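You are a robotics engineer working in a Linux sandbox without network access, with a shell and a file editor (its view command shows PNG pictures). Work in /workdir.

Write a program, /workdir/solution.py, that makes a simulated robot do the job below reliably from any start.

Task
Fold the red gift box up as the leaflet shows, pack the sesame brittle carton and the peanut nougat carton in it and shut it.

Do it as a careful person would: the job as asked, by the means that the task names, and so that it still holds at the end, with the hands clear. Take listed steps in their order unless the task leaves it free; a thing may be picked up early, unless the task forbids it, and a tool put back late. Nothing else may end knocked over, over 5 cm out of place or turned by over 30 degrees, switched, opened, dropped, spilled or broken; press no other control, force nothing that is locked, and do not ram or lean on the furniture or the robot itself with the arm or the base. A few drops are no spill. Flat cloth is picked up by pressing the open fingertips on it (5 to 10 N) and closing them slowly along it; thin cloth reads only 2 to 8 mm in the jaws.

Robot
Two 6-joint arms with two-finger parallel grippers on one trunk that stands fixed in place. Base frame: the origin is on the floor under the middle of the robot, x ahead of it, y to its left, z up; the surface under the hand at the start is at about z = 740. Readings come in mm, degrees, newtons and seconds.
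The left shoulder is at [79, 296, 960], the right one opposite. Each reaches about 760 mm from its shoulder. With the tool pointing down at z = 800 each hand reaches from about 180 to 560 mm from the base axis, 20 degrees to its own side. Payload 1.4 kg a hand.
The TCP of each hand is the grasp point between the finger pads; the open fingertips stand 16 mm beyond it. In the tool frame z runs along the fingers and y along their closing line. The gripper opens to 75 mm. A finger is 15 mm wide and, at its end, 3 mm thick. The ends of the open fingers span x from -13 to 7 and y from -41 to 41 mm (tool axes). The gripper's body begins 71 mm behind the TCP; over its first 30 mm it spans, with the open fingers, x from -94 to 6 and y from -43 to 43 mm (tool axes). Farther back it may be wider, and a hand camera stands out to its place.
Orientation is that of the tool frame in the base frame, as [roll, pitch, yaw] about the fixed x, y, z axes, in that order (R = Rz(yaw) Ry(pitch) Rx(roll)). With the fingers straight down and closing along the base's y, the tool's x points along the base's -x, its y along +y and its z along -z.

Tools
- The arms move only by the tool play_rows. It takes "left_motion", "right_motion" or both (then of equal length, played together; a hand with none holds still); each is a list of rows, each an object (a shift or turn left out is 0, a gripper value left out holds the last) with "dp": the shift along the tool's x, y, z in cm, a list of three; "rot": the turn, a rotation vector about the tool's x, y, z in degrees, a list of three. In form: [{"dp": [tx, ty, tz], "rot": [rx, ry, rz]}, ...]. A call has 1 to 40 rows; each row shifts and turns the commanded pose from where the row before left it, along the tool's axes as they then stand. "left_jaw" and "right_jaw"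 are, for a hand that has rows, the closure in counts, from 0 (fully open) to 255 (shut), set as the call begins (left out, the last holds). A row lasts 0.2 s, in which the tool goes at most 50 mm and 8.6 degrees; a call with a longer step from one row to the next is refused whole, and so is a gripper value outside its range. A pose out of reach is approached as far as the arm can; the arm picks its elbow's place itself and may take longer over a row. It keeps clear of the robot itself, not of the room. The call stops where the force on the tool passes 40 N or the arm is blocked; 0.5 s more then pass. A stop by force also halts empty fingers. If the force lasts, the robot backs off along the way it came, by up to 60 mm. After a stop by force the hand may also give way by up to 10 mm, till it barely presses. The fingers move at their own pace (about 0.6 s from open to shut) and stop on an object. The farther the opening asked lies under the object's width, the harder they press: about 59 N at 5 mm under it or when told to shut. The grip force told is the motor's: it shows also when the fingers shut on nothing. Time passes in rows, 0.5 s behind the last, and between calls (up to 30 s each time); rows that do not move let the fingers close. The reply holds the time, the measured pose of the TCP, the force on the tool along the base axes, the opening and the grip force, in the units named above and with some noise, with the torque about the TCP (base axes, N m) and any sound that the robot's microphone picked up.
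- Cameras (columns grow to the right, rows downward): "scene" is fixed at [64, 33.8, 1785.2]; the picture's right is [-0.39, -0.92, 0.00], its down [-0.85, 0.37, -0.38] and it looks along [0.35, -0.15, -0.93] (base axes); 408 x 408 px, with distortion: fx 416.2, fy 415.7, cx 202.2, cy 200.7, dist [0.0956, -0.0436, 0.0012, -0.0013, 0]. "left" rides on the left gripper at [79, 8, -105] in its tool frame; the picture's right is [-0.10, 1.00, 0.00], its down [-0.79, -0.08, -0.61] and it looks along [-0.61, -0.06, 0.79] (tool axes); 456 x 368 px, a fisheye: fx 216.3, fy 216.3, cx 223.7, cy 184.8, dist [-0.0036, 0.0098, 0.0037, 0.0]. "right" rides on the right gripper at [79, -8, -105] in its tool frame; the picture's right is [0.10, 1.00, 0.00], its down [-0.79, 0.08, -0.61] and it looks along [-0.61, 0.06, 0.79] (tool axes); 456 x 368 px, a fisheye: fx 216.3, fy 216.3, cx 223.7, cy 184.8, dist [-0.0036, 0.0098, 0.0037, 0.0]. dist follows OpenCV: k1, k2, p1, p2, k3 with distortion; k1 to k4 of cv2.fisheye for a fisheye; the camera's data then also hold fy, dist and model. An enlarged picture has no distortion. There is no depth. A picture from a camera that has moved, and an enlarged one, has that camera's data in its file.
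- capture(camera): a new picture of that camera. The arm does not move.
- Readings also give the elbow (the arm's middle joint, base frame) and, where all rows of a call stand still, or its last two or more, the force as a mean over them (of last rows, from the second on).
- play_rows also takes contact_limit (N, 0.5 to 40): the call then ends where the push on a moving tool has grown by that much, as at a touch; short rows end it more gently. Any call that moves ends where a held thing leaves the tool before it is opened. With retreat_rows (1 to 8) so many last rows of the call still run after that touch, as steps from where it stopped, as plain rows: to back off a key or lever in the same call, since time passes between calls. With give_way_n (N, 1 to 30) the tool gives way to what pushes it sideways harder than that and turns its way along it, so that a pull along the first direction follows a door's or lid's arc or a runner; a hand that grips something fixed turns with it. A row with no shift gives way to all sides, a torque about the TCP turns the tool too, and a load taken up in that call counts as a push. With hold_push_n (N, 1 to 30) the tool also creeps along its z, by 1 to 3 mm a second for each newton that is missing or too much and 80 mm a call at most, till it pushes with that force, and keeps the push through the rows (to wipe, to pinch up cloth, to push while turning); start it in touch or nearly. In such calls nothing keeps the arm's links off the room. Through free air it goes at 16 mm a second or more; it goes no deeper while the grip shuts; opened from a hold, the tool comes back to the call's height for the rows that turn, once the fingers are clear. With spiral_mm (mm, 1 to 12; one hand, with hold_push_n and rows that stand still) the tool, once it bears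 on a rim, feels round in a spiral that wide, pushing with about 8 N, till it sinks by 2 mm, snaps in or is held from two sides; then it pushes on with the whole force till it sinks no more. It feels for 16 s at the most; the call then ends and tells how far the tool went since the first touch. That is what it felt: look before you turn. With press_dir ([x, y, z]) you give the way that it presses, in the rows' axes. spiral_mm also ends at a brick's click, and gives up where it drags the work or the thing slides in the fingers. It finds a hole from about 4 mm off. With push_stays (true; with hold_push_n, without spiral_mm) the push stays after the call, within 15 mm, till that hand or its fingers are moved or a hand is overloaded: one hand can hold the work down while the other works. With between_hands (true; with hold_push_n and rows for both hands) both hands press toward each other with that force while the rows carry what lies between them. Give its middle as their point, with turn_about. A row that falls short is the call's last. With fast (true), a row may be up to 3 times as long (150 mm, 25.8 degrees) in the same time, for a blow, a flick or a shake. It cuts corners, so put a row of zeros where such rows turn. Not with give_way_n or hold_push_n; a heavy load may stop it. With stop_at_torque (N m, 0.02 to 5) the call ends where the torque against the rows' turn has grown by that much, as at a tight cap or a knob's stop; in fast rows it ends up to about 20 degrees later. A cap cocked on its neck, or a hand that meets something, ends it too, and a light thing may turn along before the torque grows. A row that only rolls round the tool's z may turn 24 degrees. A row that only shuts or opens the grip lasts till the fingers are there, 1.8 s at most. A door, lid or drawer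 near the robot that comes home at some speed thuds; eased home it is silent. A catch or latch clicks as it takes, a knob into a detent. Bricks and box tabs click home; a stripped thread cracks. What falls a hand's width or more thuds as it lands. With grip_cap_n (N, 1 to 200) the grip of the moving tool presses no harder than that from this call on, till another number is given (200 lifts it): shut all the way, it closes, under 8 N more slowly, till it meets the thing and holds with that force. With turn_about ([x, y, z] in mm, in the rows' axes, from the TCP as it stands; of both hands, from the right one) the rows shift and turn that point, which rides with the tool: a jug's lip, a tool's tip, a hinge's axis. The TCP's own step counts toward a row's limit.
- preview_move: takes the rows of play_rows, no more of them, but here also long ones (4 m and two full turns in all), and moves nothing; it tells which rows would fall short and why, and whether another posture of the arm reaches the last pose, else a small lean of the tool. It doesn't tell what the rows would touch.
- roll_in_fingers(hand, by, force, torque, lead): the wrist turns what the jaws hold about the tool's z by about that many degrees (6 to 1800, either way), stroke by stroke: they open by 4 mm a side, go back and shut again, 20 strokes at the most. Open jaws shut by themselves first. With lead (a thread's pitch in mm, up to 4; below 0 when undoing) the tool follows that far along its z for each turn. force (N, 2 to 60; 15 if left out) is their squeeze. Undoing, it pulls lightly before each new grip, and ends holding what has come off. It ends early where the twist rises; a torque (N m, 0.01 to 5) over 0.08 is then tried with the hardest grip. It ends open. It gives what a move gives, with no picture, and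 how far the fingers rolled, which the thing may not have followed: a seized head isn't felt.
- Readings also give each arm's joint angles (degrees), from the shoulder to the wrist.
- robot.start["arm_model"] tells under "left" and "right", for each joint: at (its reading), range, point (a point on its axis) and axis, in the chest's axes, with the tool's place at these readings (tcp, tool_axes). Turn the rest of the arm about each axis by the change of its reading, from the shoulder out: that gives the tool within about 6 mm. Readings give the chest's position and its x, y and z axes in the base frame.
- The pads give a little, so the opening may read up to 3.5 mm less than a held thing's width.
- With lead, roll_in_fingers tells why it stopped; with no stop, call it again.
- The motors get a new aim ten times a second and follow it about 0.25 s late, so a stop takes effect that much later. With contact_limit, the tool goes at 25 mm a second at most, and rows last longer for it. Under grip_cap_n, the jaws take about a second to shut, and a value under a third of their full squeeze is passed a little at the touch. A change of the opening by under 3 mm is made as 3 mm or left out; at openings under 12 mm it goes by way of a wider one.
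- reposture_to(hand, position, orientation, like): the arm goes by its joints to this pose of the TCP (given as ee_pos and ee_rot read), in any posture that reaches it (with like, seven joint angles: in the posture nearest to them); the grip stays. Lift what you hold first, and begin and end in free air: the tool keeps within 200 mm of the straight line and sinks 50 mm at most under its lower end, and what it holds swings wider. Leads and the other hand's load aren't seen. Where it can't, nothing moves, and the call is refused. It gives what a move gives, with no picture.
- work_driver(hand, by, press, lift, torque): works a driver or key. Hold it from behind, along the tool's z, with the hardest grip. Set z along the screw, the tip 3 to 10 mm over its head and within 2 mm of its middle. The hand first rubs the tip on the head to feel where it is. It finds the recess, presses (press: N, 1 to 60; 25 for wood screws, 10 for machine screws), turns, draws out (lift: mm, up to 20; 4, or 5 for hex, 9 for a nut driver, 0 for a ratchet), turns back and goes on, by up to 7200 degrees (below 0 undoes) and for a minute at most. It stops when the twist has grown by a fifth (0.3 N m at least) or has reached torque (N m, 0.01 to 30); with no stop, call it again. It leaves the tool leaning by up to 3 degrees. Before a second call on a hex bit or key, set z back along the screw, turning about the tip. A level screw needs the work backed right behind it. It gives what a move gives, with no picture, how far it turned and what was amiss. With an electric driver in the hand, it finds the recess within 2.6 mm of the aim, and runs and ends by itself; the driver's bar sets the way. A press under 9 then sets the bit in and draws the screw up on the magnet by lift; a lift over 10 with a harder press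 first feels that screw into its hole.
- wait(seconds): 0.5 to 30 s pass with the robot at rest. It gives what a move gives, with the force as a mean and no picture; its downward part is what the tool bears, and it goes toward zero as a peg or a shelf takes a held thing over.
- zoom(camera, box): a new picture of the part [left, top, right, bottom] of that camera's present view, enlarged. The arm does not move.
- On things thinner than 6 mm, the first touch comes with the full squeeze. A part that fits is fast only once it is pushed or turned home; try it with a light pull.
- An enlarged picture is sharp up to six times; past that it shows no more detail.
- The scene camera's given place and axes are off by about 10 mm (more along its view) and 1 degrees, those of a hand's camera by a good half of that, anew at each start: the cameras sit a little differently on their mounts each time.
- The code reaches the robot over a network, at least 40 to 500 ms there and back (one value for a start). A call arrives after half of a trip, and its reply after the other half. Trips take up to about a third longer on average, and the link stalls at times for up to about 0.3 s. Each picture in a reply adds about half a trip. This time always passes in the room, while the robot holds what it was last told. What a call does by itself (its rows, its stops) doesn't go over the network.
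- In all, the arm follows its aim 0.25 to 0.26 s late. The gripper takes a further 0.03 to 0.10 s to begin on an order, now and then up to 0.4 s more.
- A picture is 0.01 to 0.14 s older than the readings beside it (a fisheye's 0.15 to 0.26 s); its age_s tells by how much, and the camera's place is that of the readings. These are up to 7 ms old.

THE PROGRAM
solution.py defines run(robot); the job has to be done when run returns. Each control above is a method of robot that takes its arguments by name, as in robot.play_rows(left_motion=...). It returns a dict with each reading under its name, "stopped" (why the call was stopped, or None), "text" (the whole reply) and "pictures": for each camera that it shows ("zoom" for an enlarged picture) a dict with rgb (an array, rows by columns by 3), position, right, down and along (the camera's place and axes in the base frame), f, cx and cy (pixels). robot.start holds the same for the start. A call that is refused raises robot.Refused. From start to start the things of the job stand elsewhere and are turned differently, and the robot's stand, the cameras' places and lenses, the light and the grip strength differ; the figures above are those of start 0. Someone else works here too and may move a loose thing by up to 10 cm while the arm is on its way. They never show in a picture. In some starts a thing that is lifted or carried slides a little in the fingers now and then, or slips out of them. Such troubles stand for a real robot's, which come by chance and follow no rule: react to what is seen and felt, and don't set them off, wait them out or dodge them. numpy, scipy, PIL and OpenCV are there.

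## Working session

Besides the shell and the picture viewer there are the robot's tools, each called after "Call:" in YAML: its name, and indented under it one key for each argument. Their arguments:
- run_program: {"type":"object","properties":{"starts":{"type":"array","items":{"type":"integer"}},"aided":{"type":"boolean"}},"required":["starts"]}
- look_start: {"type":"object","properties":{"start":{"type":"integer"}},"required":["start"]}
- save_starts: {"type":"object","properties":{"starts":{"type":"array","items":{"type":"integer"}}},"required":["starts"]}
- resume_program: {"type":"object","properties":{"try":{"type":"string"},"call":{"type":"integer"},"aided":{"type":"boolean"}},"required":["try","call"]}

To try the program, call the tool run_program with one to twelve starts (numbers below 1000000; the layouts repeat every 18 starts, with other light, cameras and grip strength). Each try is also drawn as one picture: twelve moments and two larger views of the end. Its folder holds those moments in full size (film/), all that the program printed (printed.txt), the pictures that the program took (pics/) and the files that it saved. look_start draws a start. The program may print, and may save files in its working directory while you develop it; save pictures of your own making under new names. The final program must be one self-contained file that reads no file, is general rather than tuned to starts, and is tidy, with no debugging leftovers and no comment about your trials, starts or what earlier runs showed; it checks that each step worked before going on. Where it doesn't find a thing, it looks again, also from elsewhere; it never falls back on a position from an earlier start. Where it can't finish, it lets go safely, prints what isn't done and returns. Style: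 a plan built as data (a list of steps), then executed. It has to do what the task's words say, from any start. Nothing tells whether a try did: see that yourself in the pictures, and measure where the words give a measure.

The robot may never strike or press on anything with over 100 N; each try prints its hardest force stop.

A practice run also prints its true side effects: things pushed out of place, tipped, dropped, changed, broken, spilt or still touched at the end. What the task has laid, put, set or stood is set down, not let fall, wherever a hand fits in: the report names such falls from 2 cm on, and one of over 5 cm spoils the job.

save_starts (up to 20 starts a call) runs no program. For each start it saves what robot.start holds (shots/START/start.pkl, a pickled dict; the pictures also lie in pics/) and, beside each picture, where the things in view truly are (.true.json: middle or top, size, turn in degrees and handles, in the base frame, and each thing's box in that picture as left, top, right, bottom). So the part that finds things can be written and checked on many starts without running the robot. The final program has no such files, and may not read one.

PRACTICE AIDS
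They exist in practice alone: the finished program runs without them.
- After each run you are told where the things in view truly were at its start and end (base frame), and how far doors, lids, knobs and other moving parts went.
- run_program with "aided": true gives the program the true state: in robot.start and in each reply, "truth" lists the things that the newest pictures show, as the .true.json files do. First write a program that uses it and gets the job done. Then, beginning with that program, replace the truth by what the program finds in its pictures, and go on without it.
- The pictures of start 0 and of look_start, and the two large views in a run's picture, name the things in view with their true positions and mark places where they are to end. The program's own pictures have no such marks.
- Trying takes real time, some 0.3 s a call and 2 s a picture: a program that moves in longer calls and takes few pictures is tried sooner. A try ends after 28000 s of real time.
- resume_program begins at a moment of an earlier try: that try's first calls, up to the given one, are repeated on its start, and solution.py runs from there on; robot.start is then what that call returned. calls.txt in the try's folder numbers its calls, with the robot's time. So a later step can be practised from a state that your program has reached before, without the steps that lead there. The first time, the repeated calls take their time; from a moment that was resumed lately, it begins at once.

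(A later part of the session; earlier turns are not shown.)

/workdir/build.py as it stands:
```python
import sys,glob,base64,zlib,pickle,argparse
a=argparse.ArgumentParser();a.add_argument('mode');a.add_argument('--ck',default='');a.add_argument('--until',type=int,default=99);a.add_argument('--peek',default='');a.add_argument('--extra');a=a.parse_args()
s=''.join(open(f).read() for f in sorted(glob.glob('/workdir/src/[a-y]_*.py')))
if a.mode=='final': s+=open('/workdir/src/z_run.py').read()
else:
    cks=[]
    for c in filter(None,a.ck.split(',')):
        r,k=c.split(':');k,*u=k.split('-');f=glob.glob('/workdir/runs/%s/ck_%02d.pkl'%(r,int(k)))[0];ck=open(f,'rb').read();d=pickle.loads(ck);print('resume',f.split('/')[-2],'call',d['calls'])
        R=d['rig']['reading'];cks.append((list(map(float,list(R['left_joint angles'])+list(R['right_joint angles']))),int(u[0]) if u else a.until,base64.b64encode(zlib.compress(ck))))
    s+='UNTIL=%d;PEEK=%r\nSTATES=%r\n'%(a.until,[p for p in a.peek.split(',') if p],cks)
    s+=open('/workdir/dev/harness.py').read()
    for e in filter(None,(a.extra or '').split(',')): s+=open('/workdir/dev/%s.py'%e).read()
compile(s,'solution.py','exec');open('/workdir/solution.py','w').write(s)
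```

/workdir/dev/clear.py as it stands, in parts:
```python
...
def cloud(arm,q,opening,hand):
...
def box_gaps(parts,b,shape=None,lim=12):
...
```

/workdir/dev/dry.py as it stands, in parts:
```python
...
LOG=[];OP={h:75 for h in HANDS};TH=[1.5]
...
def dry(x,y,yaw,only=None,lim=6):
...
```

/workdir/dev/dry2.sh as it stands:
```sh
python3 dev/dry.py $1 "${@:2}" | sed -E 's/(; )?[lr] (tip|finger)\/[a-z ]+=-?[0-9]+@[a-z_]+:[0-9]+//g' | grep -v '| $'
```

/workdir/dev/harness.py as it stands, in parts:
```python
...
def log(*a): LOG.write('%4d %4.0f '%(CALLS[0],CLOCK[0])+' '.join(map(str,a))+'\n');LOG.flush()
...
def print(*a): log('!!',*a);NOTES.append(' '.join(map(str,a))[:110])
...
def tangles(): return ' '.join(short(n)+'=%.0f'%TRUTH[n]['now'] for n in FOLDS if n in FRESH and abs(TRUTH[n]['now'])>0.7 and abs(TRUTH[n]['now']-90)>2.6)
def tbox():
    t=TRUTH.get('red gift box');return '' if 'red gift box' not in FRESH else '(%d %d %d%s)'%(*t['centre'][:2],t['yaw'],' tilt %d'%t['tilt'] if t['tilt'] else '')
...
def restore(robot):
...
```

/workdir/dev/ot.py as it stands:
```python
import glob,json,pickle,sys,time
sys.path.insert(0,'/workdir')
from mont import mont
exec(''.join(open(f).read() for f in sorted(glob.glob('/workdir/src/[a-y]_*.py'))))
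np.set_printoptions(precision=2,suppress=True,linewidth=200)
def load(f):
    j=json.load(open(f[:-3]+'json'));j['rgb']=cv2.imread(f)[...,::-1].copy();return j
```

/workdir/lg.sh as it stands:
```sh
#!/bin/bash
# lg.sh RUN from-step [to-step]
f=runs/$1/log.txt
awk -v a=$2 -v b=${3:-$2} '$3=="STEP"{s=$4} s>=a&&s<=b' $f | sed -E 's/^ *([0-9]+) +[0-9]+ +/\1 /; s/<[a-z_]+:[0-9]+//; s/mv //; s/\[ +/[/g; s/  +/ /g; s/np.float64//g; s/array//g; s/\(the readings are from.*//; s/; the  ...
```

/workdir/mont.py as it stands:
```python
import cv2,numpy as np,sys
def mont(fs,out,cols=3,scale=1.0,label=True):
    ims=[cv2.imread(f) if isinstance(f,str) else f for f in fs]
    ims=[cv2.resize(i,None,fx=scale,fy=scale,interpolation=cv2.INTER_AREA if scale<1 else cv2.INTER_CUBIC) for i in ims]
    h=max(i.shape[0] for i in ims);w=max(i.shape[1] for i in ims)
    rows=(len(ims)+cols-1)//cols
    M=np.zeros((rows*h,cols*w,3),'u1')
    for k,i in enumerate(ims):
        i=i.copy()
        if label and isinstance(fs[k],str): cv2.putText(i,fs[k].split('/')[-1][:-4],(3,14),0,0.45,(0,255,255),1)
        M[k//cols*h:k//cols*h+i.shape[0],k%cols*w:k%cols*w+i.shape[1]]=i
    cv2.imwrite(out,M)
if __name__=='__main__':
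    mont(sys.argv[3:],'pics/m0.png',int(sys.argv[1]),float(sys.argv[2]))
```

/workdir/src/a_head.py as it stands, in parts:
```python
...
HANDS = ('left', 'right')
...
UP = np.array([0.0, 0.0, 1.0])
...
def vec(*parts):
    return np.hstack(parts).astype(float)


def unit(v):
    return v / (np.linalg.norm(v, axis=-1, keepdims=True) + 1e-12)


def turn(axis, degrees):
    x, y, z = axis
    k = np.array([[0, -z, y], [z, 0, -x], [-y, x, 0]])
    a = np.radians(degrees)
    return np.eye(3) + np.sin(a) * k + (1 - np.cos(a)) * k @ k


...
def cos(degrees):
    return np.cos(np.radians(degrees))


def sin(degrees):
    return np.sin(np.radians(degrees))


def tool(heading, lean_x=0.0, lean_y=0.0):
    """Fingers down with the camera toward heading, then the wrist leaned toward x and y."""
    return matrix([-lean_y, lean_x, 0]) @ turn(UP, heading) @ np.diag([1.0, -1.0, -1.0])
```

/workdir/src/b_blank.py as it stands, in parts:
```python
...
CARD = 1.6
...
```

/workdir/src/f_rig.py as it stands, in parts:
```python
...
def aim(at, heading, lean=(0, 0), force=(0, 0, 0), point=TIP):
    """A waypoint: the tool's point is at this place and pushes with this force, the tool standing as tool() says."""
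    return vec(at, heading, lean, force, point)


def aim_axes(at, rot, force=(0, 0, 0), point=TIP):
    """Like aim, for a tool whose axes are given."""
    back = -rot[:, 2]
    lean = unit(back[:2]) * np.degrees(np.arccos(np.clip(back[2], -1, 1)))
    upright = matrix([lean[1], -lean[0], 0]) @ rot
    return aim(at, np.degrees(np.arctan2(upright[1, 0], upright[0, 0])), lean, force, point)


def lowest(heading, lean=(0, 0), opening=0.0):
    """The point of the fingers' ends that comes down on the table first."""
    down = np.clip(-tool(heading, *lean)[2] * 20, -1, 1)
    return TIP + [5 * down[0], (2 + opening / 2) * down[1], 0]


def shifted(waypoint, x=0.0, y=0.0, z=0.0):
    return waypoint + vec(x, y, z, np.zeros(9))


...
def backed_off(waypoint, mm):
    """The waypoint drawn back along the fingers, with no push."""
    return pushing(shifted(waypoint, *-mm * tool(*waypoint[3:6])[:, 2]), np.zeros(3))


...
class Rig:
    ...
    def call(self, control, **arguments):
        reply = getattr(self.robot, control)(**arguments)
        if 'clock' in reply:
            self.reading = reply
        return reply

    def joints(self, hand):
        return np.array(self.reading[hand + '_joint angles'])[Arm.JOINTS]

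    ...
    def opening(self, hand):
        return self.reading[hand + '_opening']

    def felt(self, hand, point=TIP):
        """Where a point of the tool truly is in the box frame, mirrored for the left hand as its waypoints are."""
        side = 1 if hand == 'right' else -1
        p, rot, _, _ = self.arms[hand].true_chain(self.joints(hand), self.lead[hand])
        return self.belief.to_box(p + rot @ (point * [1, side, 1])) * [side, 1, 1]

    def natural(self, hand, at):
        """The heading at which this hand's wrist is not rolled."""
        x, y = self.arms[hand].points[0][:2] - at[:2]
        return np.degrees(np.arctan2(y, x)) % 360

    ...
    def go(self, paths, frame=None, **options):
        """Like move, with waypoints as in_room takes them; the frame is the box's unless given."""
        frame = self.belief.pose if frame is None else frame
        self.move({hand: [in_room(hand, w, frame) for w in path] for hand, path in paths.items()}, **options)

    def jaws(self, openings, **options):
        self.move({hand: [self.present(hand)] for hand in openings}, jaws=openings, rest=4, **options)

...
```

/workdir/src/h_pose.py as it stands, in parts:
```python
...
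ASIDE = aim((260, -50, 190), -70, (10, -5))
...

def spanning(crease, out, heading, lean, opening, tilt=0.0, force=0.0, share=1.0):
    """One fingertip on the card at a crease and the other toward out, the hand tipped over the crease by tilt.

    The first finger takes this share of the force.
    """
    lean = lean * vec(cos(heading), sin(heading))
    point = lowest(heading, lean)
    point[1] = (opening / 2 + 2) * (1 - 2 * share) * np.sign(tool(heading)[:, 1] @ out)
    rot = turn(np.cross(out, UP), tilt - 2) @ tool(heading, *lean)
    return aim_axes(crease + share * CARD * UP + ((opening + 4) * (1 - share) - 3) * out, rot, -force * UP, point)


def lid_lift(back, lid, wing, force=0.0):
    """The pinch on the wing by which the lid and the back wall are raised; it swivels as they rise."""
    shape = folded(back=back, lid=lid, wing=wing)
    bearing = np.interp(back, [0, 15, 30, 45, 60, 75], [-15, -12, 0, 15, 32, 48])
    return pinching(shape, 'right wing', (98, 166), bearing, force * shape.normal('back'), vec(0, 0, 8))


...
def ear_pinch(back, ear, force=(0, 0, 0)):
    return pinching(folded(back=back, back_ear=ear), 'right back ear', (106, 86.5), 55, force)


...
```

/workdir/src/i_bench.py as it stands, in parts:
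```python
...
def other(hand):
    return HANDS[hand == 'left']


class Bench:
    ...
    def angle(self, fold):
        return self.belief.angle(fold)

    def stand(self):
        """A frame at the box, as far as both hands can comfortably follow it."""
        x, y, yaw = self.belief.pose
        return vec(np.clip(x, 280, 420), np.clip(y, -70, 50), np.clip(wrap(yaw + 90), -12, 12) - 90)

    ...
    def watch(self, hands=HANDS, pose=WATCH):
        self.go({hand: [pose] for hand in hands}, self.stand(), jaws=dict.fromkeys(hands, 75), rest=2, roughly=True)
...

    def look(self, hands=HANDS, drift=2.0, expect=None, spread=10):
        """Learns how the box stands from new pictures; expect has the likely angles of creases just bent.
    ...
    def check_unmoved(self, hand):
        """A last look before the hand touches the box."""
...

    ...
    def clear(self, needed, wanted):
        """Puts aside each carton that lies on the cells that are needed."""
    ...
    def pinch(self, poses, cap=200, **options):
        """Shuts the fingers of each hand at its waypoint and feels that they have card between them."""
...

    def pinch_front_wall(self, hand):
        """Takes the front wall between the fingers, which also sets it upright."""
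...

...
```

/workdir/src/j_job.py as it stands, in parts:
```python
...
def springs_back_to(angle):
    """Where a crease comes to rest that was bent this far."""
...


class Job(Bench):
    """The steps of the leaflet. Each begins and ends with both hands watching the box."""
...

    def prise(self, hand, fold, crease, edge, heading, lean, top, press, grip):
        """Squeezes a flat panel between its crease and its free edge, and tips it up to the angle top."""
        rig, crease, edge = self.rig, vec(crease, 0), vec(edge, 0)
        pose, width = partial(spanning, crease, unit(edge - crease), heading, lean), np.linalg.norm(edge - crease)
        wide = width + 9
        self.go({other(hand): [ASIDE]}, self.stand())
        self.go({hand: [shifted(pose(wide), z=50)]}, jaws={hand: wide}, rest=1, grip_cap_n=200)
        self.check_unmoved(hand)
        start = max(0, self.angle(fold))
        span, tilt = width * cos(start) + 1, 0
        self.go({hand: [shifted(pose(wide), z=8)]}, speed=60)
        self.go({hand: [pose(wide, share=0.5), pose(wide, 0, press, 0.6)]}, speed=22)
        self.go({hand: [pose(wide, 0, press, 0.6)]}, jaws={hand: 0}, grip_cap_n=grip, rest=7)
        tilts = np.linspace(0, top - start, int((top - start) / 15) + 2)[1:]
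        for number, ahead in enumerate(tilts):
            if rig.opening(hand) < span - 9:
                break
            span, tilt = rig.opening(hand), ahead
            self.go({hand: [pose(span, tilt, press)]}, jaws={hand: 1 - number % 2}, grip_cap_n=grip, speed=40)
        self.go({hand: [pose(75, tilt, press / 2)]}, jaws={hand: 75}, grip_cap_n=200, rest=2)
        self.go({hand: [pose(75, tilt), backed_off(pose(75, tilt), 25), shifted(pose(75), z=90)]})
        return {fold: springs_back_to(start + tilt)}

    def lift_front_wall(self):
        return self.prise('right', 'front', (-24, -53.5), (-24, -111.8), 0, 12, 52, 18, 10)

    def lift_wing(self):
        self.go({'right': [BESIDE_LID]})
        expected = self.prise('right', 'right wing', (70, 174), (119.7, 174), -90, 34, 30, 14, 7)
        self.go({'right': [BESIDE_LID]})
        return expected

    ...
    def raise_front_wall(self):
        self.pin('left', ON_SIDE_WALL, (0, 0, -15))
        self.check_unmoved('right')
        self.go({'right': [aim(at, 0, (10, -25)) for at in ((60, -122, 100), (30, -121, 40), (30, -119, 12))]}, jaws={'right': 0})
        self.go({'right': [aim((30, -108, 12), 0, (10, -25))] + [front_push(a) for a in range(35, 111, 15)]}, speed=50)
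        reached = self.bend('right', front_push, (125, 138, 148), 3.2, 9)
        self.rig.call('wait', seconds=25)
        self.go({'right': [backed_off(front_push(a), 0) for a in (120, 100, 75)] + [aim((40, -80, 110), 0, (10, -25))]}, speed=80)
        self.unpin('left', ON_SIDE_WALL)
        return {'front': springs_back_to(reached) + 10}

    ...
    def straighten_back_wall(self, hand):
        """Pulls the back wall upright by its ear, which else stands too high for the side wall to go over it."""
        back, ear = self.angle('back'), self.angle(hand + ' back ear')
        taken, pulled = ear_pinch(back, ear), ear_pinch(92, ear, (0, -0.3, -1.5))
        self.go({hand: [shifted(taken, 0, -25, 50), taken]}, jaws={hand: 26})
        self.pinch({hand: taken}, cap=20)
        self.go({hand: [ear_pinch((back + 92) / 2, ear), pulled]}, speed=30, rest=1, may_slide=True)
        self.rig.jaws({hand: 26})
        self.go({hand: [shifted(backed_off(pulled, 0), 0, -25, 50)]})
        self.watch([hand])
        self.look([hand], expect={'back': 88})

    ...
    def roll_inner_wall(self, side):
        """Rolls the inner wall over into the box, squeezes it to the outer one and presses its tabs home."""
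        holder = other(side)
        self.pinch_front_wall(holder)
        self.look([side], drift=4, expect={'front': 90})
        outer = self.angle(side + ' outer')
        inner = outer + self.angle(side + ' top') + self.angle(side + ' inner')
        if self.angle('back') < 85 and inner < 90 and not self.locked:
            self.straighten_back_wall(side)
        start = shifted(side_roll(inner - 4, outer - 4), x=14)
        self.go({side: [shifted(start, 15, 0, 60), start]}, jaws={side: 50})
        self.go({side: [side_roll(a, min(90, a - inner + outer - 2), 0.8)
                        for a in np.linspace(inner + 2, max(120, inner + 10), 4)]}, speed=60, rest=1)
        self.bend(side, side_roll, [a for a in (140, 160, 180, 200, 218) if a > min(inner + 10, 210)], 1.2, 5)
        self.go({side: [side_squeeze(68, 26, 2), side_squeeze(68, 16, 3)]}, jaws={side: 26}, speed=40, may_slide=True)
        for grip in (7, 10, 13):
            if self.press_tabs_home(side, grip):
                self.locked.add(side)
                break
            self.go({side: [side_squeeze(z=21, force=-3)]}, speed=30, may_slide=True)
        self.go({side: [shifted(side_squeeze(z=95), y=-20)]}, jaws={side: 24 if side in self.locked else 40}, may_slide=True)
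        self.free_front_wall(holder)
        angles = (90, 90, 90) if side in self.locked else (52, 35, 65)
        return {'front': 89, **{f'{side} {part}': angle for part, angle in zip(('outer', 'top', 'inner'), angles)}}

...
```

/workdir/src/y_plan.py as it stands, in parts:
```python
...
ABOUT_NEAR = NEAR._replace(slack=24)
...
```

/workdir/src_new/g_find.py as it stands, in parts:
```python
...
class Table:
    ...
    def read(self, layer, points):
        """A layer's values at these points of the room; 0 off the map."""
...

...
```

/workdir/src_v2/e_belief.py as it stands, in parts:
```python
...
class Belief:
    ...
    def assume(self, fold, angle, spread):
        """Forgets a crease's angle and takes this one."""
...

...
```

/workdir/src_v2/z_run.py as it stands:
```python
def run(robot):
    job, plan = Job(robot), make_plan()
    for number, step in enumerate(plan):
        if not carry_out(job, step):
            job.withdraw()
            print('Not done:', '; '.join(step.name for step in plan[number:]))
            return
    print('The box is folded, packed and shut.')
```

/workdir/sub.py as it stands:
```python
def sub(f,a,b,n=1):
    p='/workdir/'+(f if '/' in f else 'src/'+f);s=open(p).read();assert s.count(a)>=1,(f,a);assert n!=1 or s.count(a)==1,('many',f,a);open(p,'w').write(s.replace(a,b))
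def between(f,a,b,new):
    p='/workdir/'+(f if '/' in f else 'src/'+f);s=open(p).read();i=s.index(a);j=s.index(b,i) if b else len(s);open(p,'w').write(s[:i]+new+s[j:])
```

View /workdir/pics/m0.png

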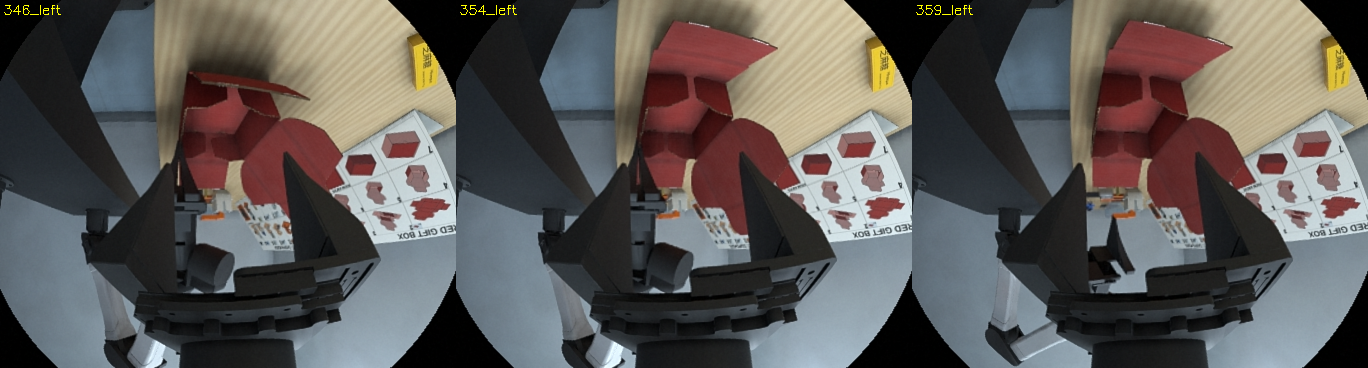

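```bash
cd /workdir; cat > /tmp/d1.py <<'EOF'
import sys;sys.argv=['x']
__name__='m'
exec(open('/workdir/dev/dry.py').read())
job=Job(Fake);b=job.belief;g=job.rig
for h in HANDS: g.arms[h].error[:]=0
b.mean[b.BOX]=345,0,-90
for f,a in dict(front=90,back=78,lid=-22).items(): b.assume(f,a,1)
for s in HANDS:
    for f,a in{'outer':46,'top':4,'inner':1,'front ear':84,'back ear':83}.items(): b.assume(s+' '+f,a,1)
job.watch();LOG.clear();S=b.shape;job.straighten_back_wall('left')
for tag,Q,m in LOG[::3]:
    A=box_gaps(cloud(g.arms['left'],*Q['left'],'left'),b,S,8);print(tag,Q['left'][0].round(),{'/'.join(k):round(v) for k,v in A.items() if 'ear' not in k[1]})
EOF
python3 /tmp/d1.py; cat dev/clear.py | head -40
```

```text
straighten_back_wall:1623 [ 22. -10. 134.  29.  65. -38.] {}
straighten_back_wall:1623 [ 27.  -4. 131.  26.  73. -23.] {}
straighten_back_wall:1623 [ 31.   1. 128.  24.  81.  -8.] {}
straighten_back_wall:1623 [ 34.   7. 124.  24.  89.   7.] {}
straighten_back_wall:1623 [ 37.  12. 120.  24.  96.  21.] {}
straighten_back_wall:1623 [ 38.  19. 118.  21. 101.  30.] {}
pinch:1434 [ 36.  26. 117.  15. 100.  28.] {}
straighten_back_wall:1625 [ 40.  22. 127.   1. 107.  29.] {}
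straighten_back_wall:1626 [ 42.  22. 132.  -7. 110.  29.] {'tip/left outer': 6}
straighten_back_wall:1627 [ 45.  10. 133.   6. 112.  32.] {}
watch:1172 [ 41.   4. 134.   9. 102.  18.] {}
watch:1172 [ 37.  -0. 135.  13.  93.   4.] {}
watch:1172 [ 32.  -5. 135.  18.  83. -11.] {}
watch:1172 [ 26.  -9. 135.  23.  72. -27.] {}
watch:1172 [ 20. -12. 135.  30.  62. -44.] {}
from scipy.spatial import cKDTree
def _seg(a,b,gap=7):
    a,b=vec(a),vec(b);return np.linspace(a,b,max(2,int(np.linalg.norm(b-a)/gap)+1))
_PROF=[(6.5,-62),(6.5,16),(-4,16),(-14,2),(-30,-18),(-48,-34),(-65,-43),(-90,-50),(-94,-62)]
_FP=np.vstack([_seg(a,b,5) for a,b in zip(_PROF[:-1],_PROF[1:])]+[_seg((-20,-10),(-20,-60)),_seg((-50,-40),(-50,-60))])
_FT=np.interp(-_FP[:,1],[-16,0,15,35,55,70],[3,5.5,8,15,23,24])
_PLATE=np.vstack([_seg((x,-43,z),(x,43,z),10) for x in(-94,-60,-25,7) for z in(-62,-95)]+[_seg((-94,y,z),(7,y,z),10) for y in(-43,43) for z in(-62,-95)])
def cloud(arm,q,opening,hand):
    p,R,P,Z=arm.true_chain(q);parts={}
    f=np.vstack([np.c_[_FP[:,0],s*(opening/2+t),_FP[:,1]] for s in(-1,1) for t in(0*_FT,_FT)])
    parts['tip']=(f[f[:,2]>-10]@R.T+p,0);parts['finger']=(f[f[:,2]<=-10]@R.T+p,0);parts['plate']=(_PLATE@R.T+p,0)
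    parts['body']=(_seg((-44,0,-110),(-44,0,-190),12)@R.T+p,29);parts['stalk']=(_seg((-10,0,-123),(70,0,-121),8)@R.T+p,5)
    parts['cam']=(vec(85,8 if hand=='left' else -8,-121)[None]@R.T+p,20)
    c=p+R@vec(-44,0,-166);d=unit(P[4]-c);up=unit(P[3]-c+d*25)
    parts['j5']=(np.array([c+d*50+up*5,c+d*64+up*5]),38);parts['j4']=(P[3][None],42);parts['fore']=(_seg(P[3]+unit(P[2]-P[3])*40,P[2],20),42)
    return parts
def hand_gap(A,B):
    best=(1e9,)
    for n,(P,r) in A.items():
        for m,(Q,s) in B.items():
            d=np.sqrt(((P[:,None]-Q[None])**2).sum(-1).min())-r-s
            if d<best[0]: best=(d,n,m)
    return best
def box_gaps(parts,b,shape=None,lim=12):
    shape=shape or b.shape;out={}
    for n,(P,r) in parts.items():
        X=b.to_box(P)
        if n!='tip' and X[:,2].min()-r<lim: out[n,'table']=X[:,2].min()-r
        for name,O,R,t in zip(NAMES,OUTLINES,shape.rot,shape.shift):
            if abs(R[2,2]-1)<1e-3 and abs(t[2])<1: continue
            x=(X-t)@R;E=np.roll(O,-1,0)-O;N=unit(np.c_[E[:,1],-E[:,0]])
            side=np.maximum(0,(x[:,:2]@N.T-(O*N).sum(1)).max(1));d=np.hypot(side,x[:,2]-.8).min()-r-.8
            if d<lim: out[n,name]=d
    return out

def body_gap(C):
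    o=[]
    for k,e in dict(tip=-13,finger=-12,plate=-18,body=-21,stalk=-6,cam=-18,j5=-20).items():
        P,r=C[k];d=np.c_[P[:,0]-168.85,np.maximum(778-P[:,2],P[:,2]-870)]
        o.append(((np.linalg.norm(np.maximum(d,0),axis=1)+np.minimum(d.max(1),0)).min()-r-e,k))
```

```bash
cd /workdir; for s in 0 14; do W=150 ./lg.sh 069_start$s 2 4 | grep -E "prise:151[017]|look|!!" | head -34; echo; done
```

```text
105 look check_unmoved:1197 r 1.00 [377. -2. 233.3] (360 -4 -127) 
107 prise:1510 r[-29 -86 2] d[2 -1 0] F[4 -1 22] o67.0 
108 prise:1511 r[-29 -86 2] d[2 -1 0] F[3 0 22] o56.4 g11 
109 prise:1517 r[-29 -80 8] d[1 -6 0] F[4 -2 18] o56.0 g10 
110 prise:1517 r[-29 -78 15] d[1 -5 -1] F[2 -3 17] o55.6 g6 
111 prise:1517 r[-29 -74 20] d[-1 -5 -1] F[3 -3 18] o53.6 g13 
112 prise:1517 r[-29 -68 24] d[-1 -5 -2] F[4 -5 18] o53.4 g12 
117 look lr 0.99 [372.4 -0.8 233.2] (359 -3 -127) front=22/22
121 look check_unmoved:1197 r 0.99 [372.3 -2.4 233.3] (359 -3 -127) front=22
123 prise:1510 r[98 178 4] d[3 -4 1] F[0 -4 20] o59.0 
124 prise:1511 r[98 178 4] d[4 -4 1] F[1 -2 19] o46.2 g5 
125 prise:1517 r[91 178 8] d[9 -4 1] F[6 -2 18] o46.2 g5 
126 prise:1517 r[90 178 12] d[8 -4 0] F[5 -2 16] o46.2 g4 
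127 prise:1517 r[88 178 16] d[7 -4 -1] F[4 -2 15] o46.0 g4 
133 look lr 0.99 [371.1 -4.4 232.6] (358 -6 -128) front=22/22 rw=8/8
135 look arrange:1397 lr 0.99 [371.1 -4.3 232.6] (358 -6 -128) front=22/22 rw=7/8
138 look drag:1424 lr 0.99 [371.5 -4.5 232.6] (358 -6 -128) front=23/22 rw=7
145 look arrange:1402 lr 0.99 [394.3 -2.7 269.1] (381 -4 -91) front=23/22 rw=7
149 look check_unmoved:1197 r 0.91 [396.3 -3.1 269. ] (381 -4 -91) front=23 rw=7/8
177 look lr 0.98 [390.9 -1.6 267.7] (377 -3 -92) front=23 lid=-20 lbe=-32/-31 rbe=-32/-31 rw=20/21

105 look check_unmoved:1197 r 0.99 [389.4 8.4 233.1] (383 7 -127) 
107 prise:1510 r[-29 -86 2] d[2 -2 -2] F[-1 0 20] o66.8 
108 prise:1511 r[-29 -86 2] d[3 -1 -3] F[2 0 20] o56.5 g9 
109 prise:1517 r[-29 -80 8] d[2 -7 -2] F[1 -2 19] o56.3 g7 
110 prise:1517 r[-29 -78 15] d[2 -6 -2] F[2 -3 17] o53.6 g9 
111 prise:1517 r[-29 -73 20] d[2 -6 -3] F[3 -3 18] o53.6 g9 
112 prise:1517 r[-29 -68 24] d[1 -5 -3] F[3 -5 17] o53.5 g9 
117 look lr 0.99 [385.5 10.4 233.3] (381 9 -127) front=20/22
117 !! again lift the front wall
120 look check_unmoved:1197 r 0.98 [387.5 11.6 233.2] (381 9 -127) front=20/22
122 prise:1510 r[-29 -86 2] d[3 -2 -3] F[2 1 20] o67.3 
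123 prise:1511 r[-29 -86 2] d[3 -2 -3] F[0 -1 20] o52.9 g8 
124 prise:1517 r[-29 -78 7] d[2 -9 -2] F[2 -2 19] o50.9 g19 
125 prise:1517 r[-29 -76 12] d[2 -9 -2] F[1 -3 16] o50.9 g11 
126 prise:1517 r[-29 -74 16] d[1 -9 -2] F[3 -4 18] o50.8 g9 
131 look lr 0.99 [379.6 14.2 233.7] (375 13 -126) front=23/24
135 look check_unmoved:1197 r 0.99 [381.6 13.6 233.6] (375 13 -126) front=23
137 prise:1510 r[98 178 4] d[3 -2 -1] F[-2 -1 19] o58.7 
138 prise:1511 r[98 178 4] d[0 2 3] F[-1 2 -1] o46.1 stopped in row 1 (right hand): the force on the tool passed its limit at 40 N 
138 !! lift a wing: a move fell short (stopped in row 1 (right hand): the force on the tool passed its limit at 40 N 
146 look find_box:1206 lr 0.99 [379.6 10.5 233.9] (375 10 -126) front=23/24
146 !! again lift a wing
150 look check_unmoved:1197 r 0.99 [381.9 10.8 233.9] (375 10 -126) front=23
152 prise:1510 r[98 178 4] d[3 -3 -2] F[1 -1 18] o58.9 
153 prise:1511 r[98 178 4] d[2 -3 -1] F[1 -1 18] o47.9 g8 
154 prise:1517 r[92 178 10] d[5 -4 -1] F[4 -1 15] o47.5 g8 
155 prise:1517 r[89 178 16] d[5 -4 -1] F[5 0 14] o47.3 g6 
161 look lr 0.99 [380.6 8.9 233.3] (375 8 -127) front=22/24 rw=9/10
163 look arrange:1397 lr 0.99 [380.5 8.8 233.3] (375 8 -127) front=22/24 rw=9/10
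166 look drag:1424 lr 0.98 [381.6 8.5 233.3] (375 8 -127) front=24/24 rw=9
173 look arrange:1402 lr 0.99 [393.3 10.4 271.3] (389 10 -89) front=23/24 rw=9
196 look check_unmoved:1197 r 1.00 [394.5 10.7 271.2] (389 10 -89) front=23 rw=9/10
222 look lr 0.97 [393.7 10.3 271.5] (389 10 -88) front=22 lid=-17 lbe=-24/-24 rbe=-22/-24 rw=22/23
```

```bash
cd /workdir; cat > /tmp/e4.py <<'EOF'
import sys;sys.path.insert(0,'/workdir')
from sub import *
between('j_job.py',"    def prise(","    def lift_front_wall",'''    def prise(self, hand, fold, crease, edge, heading, lean, top, press, grip):
        """Squeezes a flat panel between its crease and its free edge, and tips it up to the angle top."""
        rig, crease, edge = self.rig, vec(crease, 0), vec(edge, 0)
        out, width = unit(edge - crease), np.linalg.norm(edge - crease)
        finger, wide = crease - 9 * out, width + 13

        def pose(*arguments, **options):
            return spanning(finger, out, heading, lean, *arguments, **options)

        self.go({other(hand): [ASIDE]}, self.stand())
        self.go({hand: [shifted(pose(wide), z=50)]}, jaws={hand: wide}, rest=1, grip_cap_n=200)
        self.check_unmoved(hand)
        start, tilt = max(0, self.angle(fold)), 0
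        self.go({hand: [shifted(pose(wide), z=8)]}, speed=60)
        finger = finger - rig.off(hand, pose(wide))
        self.go({hand: [pose(wide, share=0.5), pose(wide, 0, press, 0.6)]}, speed=22)
        self.go({hand: [pose(wide, 0, press, 0.6)]}, jaws={hand: 0}, grip_cap_n=grip, rest=7)
        span = rig.opening(hand)
        finger = finger + rig.off(hand, pose(span))
        for number, ahead in enumerate(np.linspace(0, top - start, int((top - start) / 15) + 2)[1:]):
            if rig.opening(hand) < min(span, width * cos(start)) - 8:
                break
            span, tilt = rig.opening(hand), ahead
            self.go({hand: [pose(span, tilt, press)]}, jaws={hand: 1 - number % 2}, grip_cap_n=grip, speed=40)
        self.go({hand: [pose(75, tilt, press / 2)]}, jaws={hand: 75}, grip_cap_n=200, rest=2)
        self.go({hand: [pose(75, tilt), backed_off(pose(75, tilt), 25), shifted(pose(75), z=90)]})
        return {fold: springs_back_to(start + tilt)}

''')
between('h_pose.py',"def spanning","def lid_lift",'''def spanning(finger, out, heading, lean, opening, tilt=0.0, force=0.0, share=1.0):
    """One fingertip on the card at a place and the other toward out, the hand tipped over the first by tilt.

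    The first finger takes this share of the force.
    """
    lean = lean * vec(cos(heading), sin(heading))
    point = lowest(heading, lean)
    point[1] = (opening / 2 + 2) * (1 - 2 * share) * np.sign(tool(heading)[:, 1] @ out)
    rot = turn(np.cross(out, UP), tilt - 2) @ tool(heading, *lean)
    return aim_axes(finger + share * CARD * UP + (opening + 4) * (1 - share) * out, rot, -force * UP, point)


''')
sub('f_rig.py',"    def natural(self",'''    def off(self, hand, waypoint):
        """How far, on the level, the hand truly is from a waypoint in the box frame."""
        return (self.felt(hand, waypoint[9:]) - waypoint[:3]) * [1, 1, 0]

    def natural(self''')
sub('j_job.py',"-90, 34, 30, 14, 7)","-90, 34, 42, 14, 7)")
sub('j_job.py',"((60, -122, 100), (30, -121, 40), (30, -119, 12))","((60, -122, 100), (30, -121, 40), (30, -119, 9))")
sub('j_job.py',"[aim((30, -108, 12), 0, (10, -25))]","[aim((30, -107, 9), 0, (10, -25))]")
EOF
python3 /tmp/e4.py; bash dev/dry2.sh 312,0,0/340,20,0/390,-15,0/390,15,0 "lift" "raise the front" 2>&1 | cut -c1-330
```

```text
=== box 312.0 0.0 0.0
lift the front wall 85 | r 70-LAG=-6@prise:1526
lift a wing 104 | r 70-LAG=5@prise:1526; r J4=3@prise:1528
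=== box 340.0 20.0 0.0
lift the front wall 85 | r 70-LAG=-13@prise:1526
lift a wing 104 | r 70-LAG=1@prise:1526; r J4=0@prise:1526
=== box 390.0 -15.0 0.0
lift the front wall 85 | r 70-LAG=-6@prise:1526
lift a wing 104 | r 70-LAG=-1@prise:1526; r J4=1@prise:1528
=== box 390.0 15.0 0.0
lift the front wall 86 | r 70-LAG=-15@prise:1526
lift a wing 104 | r 70-LAG=0@prise:1526; r J4=0@prise:1526
```

```bash
cd /workdir; sed -i 's/-90, 34, 42, 14, 7)/-90, 34, 38, 14, 7)/' src/j_job.py; cat > dev/k4.py <<'EOF'
def run(robot):
    job,_=restore(robot);rig=job.rig;job.place=ABOUT_NEAR;self=job;hand='left'
    def see(tag): rig.call('capture',camera='scene');rig.call('capture',camera='right');log('SEE',tag,tangles(),tbox(),rig.joints(hand).round(),rig.planned[hand].round())
    try:
        job.pinch_front_wall('right');job.look(['left'],drift=4,expect={'front':90});see('a')
        back, ear = self.angle('back'), self.angle(hand + ' back ear')
        taken, pulled = ear_pinch(back, ear), ear_pinch(92, ear, (0, -0.3, -1.5))
        self.go({hand: [shifted(taken, 0, -25, 50)]}, jaws={hand: 26});see('over')
        self.go({hand: [taken]}, jaws={hand: 26});see('taken')
        self.pinch({hand: taken}, cap=20);see('pinched')
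        self.go({hand: [ear_pinch((back + 92) / 2, ear), pulled]}, speed=30, rest=1, may_slide=True);see('pulled')
        self.rig.jaws({hand: 26});see('open')
        self.go({hand: [shifted(backed_off(pulled, 0), 0, -25, 50)]});see('up')
        self.watch([hand]);see('watch')
    except Exception: log(traceback.format_exc());NOTES.append(traceback.format_exc()[-300:])
EOF
python3 build.py dev --ck 069_start0:12 --extra k4
```

```text
resume 069_start0 call 297
```

Call:
resume_program:
  try: "069_start0"
  call: 297
  aided: true

```text
start 0: the program ran to its end; ended at 698 s after 27 calls; force stops 0; side effects: gift box front is still touched; picture: runs/070_start0/film.png
truly, at the start (base frame, mm): red gift box middle [400.0, -45.0, 741.0], turned -127.0 degrees; sesame brittle carton middle [547.0, 163.0, 749.0], turned -32.0 degrees; red gift box inside top [404.0, -48.0, 742.0], turned -127.0 degrees; peanut nougat carton middle [327.0, 317.0, 749.0], turned -29.0 degrees; price ticket middle [386.0, -440.0, 768.0], turned -90.0 degrees; catch cup middle [335.0, -548.0, 757.0], turned -82.0 degrees; wheel housing middle [465.0, -540.0, 783.0], turned -96.0 degrees; ticket rest middle [385.0, -440.0, 749.0], turned -90.0 degrees; red gift box left front ear middle [395.0, 83.0, 741.0], turned to -0.0 degrees (shut 90.0, open 0.0); dispenser stand middle [433.0, -680.0, 790.0], turned -90.0 degrees; green lead middle [372.0, 440.0, 742.0]; red gift box front wall middle [335.0, 4.0, 741.0], turned to 0.0 degrees (shut 90.0, open 0.0); red gift box left inner wall middle [502.0, 91.0, 741.0], turned to 0.0 degrees (shut 90.0, open 0.0); red gift box left wall top middle [483.0, 66.0, 741.0], turned to 0.0 degrees (shut 90.0,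 open 0.0); red gift box left outer wall middle [465.0, 41.0, 741.0], turned to -0.0 degrees (shut 90.0, open 0.0); green round plug middle [492.0, 418.0, 746.0], turned -90.0 degrees
truly, at the end (base frame, mm): red gift box middle [332.0, -1.0, 741.0], turned -90.0 degrees; sesame brittle carton middle [578.0, 221.0, 749.0], turned -29.0 degrees; red gift box inside top [336.0, -1.0, 742.0], turned -90.0 degrees; red gift box right front ear middle [302.0, -79.0, 768.0], turned to 86.7 degrees (shut 90.0, open 0.0); red gift box front wall middle [279.0, -1.0, 770.0], turned to 89.9 degrees (shut 90.0, open 0.0); red gift box right outer wall middle [332.0, -100.0, 762.0], turned to 45.6 degrees (shut 90.0, open 0.0); red gift box right wall top middle [332.0, -122.0, 784.0], turned to 4.6 degrees (shut 90.0, open 0.0); red gift box right back ear middle [363.0, -79.0, 769.0], turned to 86.4 degrees (shut 90.0, open 0.0); red gift box right inner wall middle [331.0, -141.0, 808.0], turned to 1.3 degrees (shut 90.0, open 0.0); red gift box back wall middle [386.0, -2.0, 770.0], turned to 88.7 degrees (shut 90.0, open 0.0); red gift box left inner wall middle [333.0, 159.0, 781.0], turned to 1.1 degrees (shut 90.0, open 0.0); red gift box left front ear middle [302.0, 77.0, 768.0], turned to 84.8 degrees (shut 90.0, open 0.0); red gift box right lid wing middle [402.0, -92.0, 851.0], turned to 21.2 degrees (shut 90.0, open 0.0); red gift box left wall top middle [333.0, 132.0, 766.0], turned to 4.0 degrees (shut 90.0, open 0.0); red gift box left lid wing middle [410.0, 90.0, 848.0], turned to 0.0 degrees (shut 90.0, open 0.0); red gift box lid middle [409.0, -2.0, 847.0], turned to -23.0 degrees (shut 90.0, open 0.0)
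truly, parts that move: red gift box left front ear turns from 90 (shut) to 0 (open) degrees: -0 at the start, -6.4 to 160.9 on the way, 84.8 at the end; red gift box front wall turns from 90 (shut) to 0 (open) degrees: 0 at the start, 0 to 143.9 on the way, 89.9 at the end; red gift box left inner wall turns from 90 (shut) to 0 (open) degrees: 0 at the start, 0 to 13.5 on the way, 1.1 at the end; red gift box left wall top turns from 90 (shut) to 0 (open) degrees: 0 at the start, -0.5 to 16.1 on the way, 4 at the end; red gift box left outer wall turns from 90 (shut) to 0 (open) degrees: -0 at the start, -0.3 to 90.5 on the way, 24.5 at the end; red gift box right inner wall turns from 90 (shut) to 0 (open) degrees: 0 at the start, 0 to 13.5 on the way, 1.3 at the end; red gift box right wall top turns from 90 (shut) to 0 (open) degrees: 0 at the start, -0.2 to 16.6 on the way, 4.6 at the end; red gift box right outer wall turns from 90 (shut) to 0 (open) degrees: -0 at the start, -0.1 to 90.5 on the way, 45.6 at the end
```

```bash
cd /workdir; grep SEE runs/070_start0/log.txt | cut -c1-220; python3 mont.py 4 0.8 $(ls runs/070_start0/pics/*scene.png | tail -8)
```

```text
 303  671 SEE a back=78 lo=46 lt=4 li=1 lfe=87 ro=46 rt=5 ri=1 rfe=87 rbe=86 rw=21 (332 -2 -90) [ 19. -10. 134.  34.  61. -44.] [ 19. -10. 135.  33.  61. -43.]
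 306  676 SEE over back=78 lo=46 lt=4 li=1 lfe=87 lbe=82 ro=46 rt=5 ri=1 rfe=87 rbe=86 (332 -2 -90) [ 39.  17. 118.  28. 100.  33.] [ 39.  16. 119.  27. 100.  33.]
 309  679 SEE taken back=78 lo=46 lt=4 li=1 lfe=87 lbe=82 ro=46 rt=5 rfe=87 rbe=86 (332 -2 -90) [ 36.  26. 118.  18.  99.  30.] [ 37.  26. 118.  17.  99.  31.]
 312  683 SEE pinched back=78 lo=46 lt=4 li=1 lfe=87 lbe=83 ro=46 rt=5 rfe=87 rbe=86 (332 -2 -90) [ 36.  27. 118.  17.  99.  30.] [ 37.  26. 118.  17.  99.  31.]
 315  686 SEE pulled lo=11 lt=4 li=1 lfe=86 lbe=83 ro=46 rt=5 (332 -1 -90 tilt 2) [ 42.  21. 133.  -4. 110.  32.] [ 43.  22. 134.  -4. 110.  32.]
 318  689 SEE open lo=24 lt=4 li=1 lfe=85 lbe=82 ro=46 rt=5 rfe=87 rbe=86 (332 -1 -90) [ 43.  21. 134.  -4. 110.  32.] [ 43.  22. 134.  -4. 110.  32.]
 321  692 SEE up lo=24 lt=4 li=1 lfe=85 lbe=82 ro=46 rt=5 ri=1 rfe=87 rbe=86 (332 -1 -90) [ 46.   9. 134.   9. 111.  35.] [ 46.  10. 134.   8. 111.  35.]
 324  697 SEE watch lid=-23 lt=4 li=1 lfe=85 ro=46 rt=5 ri=1 rfe=87 rbe=86 rw=21 (332 -1 -90) [ 19. -12. 136.  33.  61. -43.] [ 19. -11. 136.  33.  61. -43.]
```

```bash
cd /workdir; cat > /tmp/e5.py <<'EOF'
import sys;sys.path.insert(0,'/workdir')
from sub import *
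sub('j_job.py',"ear_pinch(92, ear, (0, -0.3, -1.5))","ear_pinch(91, 98, (0, -0.3, -1))")
sub('j_job.py',"[ear_pinch((back + 92) / 2, ear), pulled]","[ear_pinch(back, 98), pulled]")
sub('j_job.py',"self.look([hand], expect={'back': 88})","self.look([hand], expect={'back': 88, hand + ' outer': self.angle(hand + ' outer')})")
sub('j_job.py','''        outer = self.angle(side + ' outer')
        inner = outer + self.angle(side + ' top') + self.angle(side + ' inner')
        if self.angle('back') < 85 and inner < 90 and not self.locked:
            self.straighten_back_wall(side)
''','''        if self.angle('back') < 85 and self.angle(side + ' inner') < 30 and not self.locked:
            self.straighten_back_wall(side)
        outer = self.angle(side + ' outer')
        inner = outer + self.angle(side + ' top') + self.angle(side + ' inner')
''')
EOF
python3 /tmp/e5.py; bash dev/dry2.sh 390,0,0 "roll" 2>&1 | cut -c1-330; python3 build.py dev --ck 069_start0:12,069_start14:12 --peek straighten,roll_inner,press_tabs_home,pack,fold_wings,fold_tuck,enter_wings,shut_lid
```

```text
=== box 390.0 0.0 0.0
roll the left inner wall in 145 | ; hands=-10@straighten_back_wall:1635(j5-j5)
roll the right inner wall in 92 | ; hands=3@free_front_wall:1452(j5-j5); r plate/right wing=3@press_tabs_home:1644
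resume 069_start0 call 297
resume 069_start14 call 342
```

Call:
resume_program:
  try: "069_start0"
  call: 297
  aided: true

```text
start 0: the program ran to its end; ended at 1080 s after 258 calls; force stops 0; side effects: none; picture: runs/071_start0/film.png
truly, at the start (base frame, mm): red gift box middle [400.0, -45.0, 741.0], turned -127.0 degrees; sesame brittle carton middle [547.0, 163.0, 749.0], turned -32.0 degrees; red gift box inside top [404.0, -48.0, 742.0], turned -127.0 degrees; peanut nougat carton middle [327.0, 317.0, 749.0], turned -29.0 degrees; price ticket middle [386.0, -440.0, 768.0], turned -90.0 degrees; catch cup middle [335.0, -548.0, 757.0], turned -82.0 degrees; wheel housing middle [465.0, -540.0, 783.0], turned -96.0 degrees; ticket rest middle [385.0, -440.0, 749.0], turned -90.0 degrees; red gift box left front ear middle [395.0, 83.0, 741.0], turned to -0.0 degrees (shut 90.0, open 0.0); dispenser stand middle [433.0, -680.0, 790.0], turned -90.0 degrees; green lead middle [372.0, 440.0, 742.0]; red gift box front wall middle [335.0, 4.0, 741.0], turned to 0.0 degrees (shut 90.0, open 0.0); red gift box left inner wall middle [502.0, 91.0, 741.0], turned to 0.0 degrees (shut 90.0, open 0.0); red gift box left wall top middle [483.0, 66.0, 741.0], turned to 0.0 degrees (shut 90.0, open 0.0); red gift box left outer wall middle [465.0, 41.0, 741.0], turned to -0.0 degrees (shut 90.0, open 0.0); green round plug middle [492.0, 418.0, 746.0], turned -90.0 degrees
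truly, at the end (base frame, mm): red gift box right wall top middle [332.0, -80.0, 799.0], turned to 87.8 degrees (shut 90.0, open 0.0); red gift box left wall top middle [329.0, 72.0, 799.0], turned to 87.6 degrees (shut 90.0, open 0.0); red gift box right outer wall middle [332.0, -83.0, 770.0], turned to 89.5 degrees (shut 90.0, open 0.0); red gift box left outer wall middle [329.0, 74.0, 770.0], turned to 89.5 degrees (shut 90.0, open 0.0); red gift box right inner wall middle [332.0, -78.0, 771.0], turned to 91.5 degrees (shut 90.0, open 0.0); red gift box left inner wall middle [329.0, 69.0, 771.0], turned to 91.7 degrees (shut 90.0, open 0.0); red gift box lid middle [330.0, -4.0, 797.0], turned to 91.1 degrees (shut 90.0, open 0.0); red gift box front wall middle [277.0, -5.0, 770.0], turned to 89.2 degrees (shut 90.0, open 0.0); price ticket middle [386.0, -440.0, 768.0], turned -90.0 degrees; ticket rest middle [385.0, -440.0, 749.0], turned -90.0 degrees; green lead middle [372.0, 440.0, 742.0]; catch cup middle [335.0, -548.0, 757.0], turned -82.0 degrees; wheel housing middle [465.0, -540.0, 783.0], turned -96.0 degrees; purple lead middle [372.0, 550.0, 742.0]
truly, parts that move: red gift box left front ear turns from 90 (shut) to 0 (open) degrees: -0 at the start, -0 to 90 on the way, 89.5 at the end; red gift box front wall turns from 90 (shut) to 0 (open) degrees: 0 at the start, 0 to 90.4 on the way, 89.2 at the end; red gift box left inner wall turns from 90 (shut) to 0 (open) degrees: 0 at the start, 0 to 103.3 on the way, 91.7 at the end; red gift box left wall top turns from 90 (shut) to 0 (open) degrees: 0 at the start, 0 to 102.1 on the way, 87.6 at the end; red gift box left outer wall turns from 90 (shut) to 0 (open) degrees: -0 at the start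, -0 to 90.4 on the way, 89.5 at the end; red gift box right inner wall turns from 90 (shut) to 0 (open) degrees: 1.3 at the start, 1.2 to 109.3 on the way, 91.5 at the end; red gift box right wall top turns from 90 (shut) to 0 (open) degrees: 4.7 at the start, 4.6 to 102.2 on the way, 87.8 at the end; red gift box right front ear turns from 90 (shut) to 0 (open) degrees: 85.4 at the start, 85.4 to 90 on the way, 89.5 at the end
OK step 19 t=1079 real=515
```

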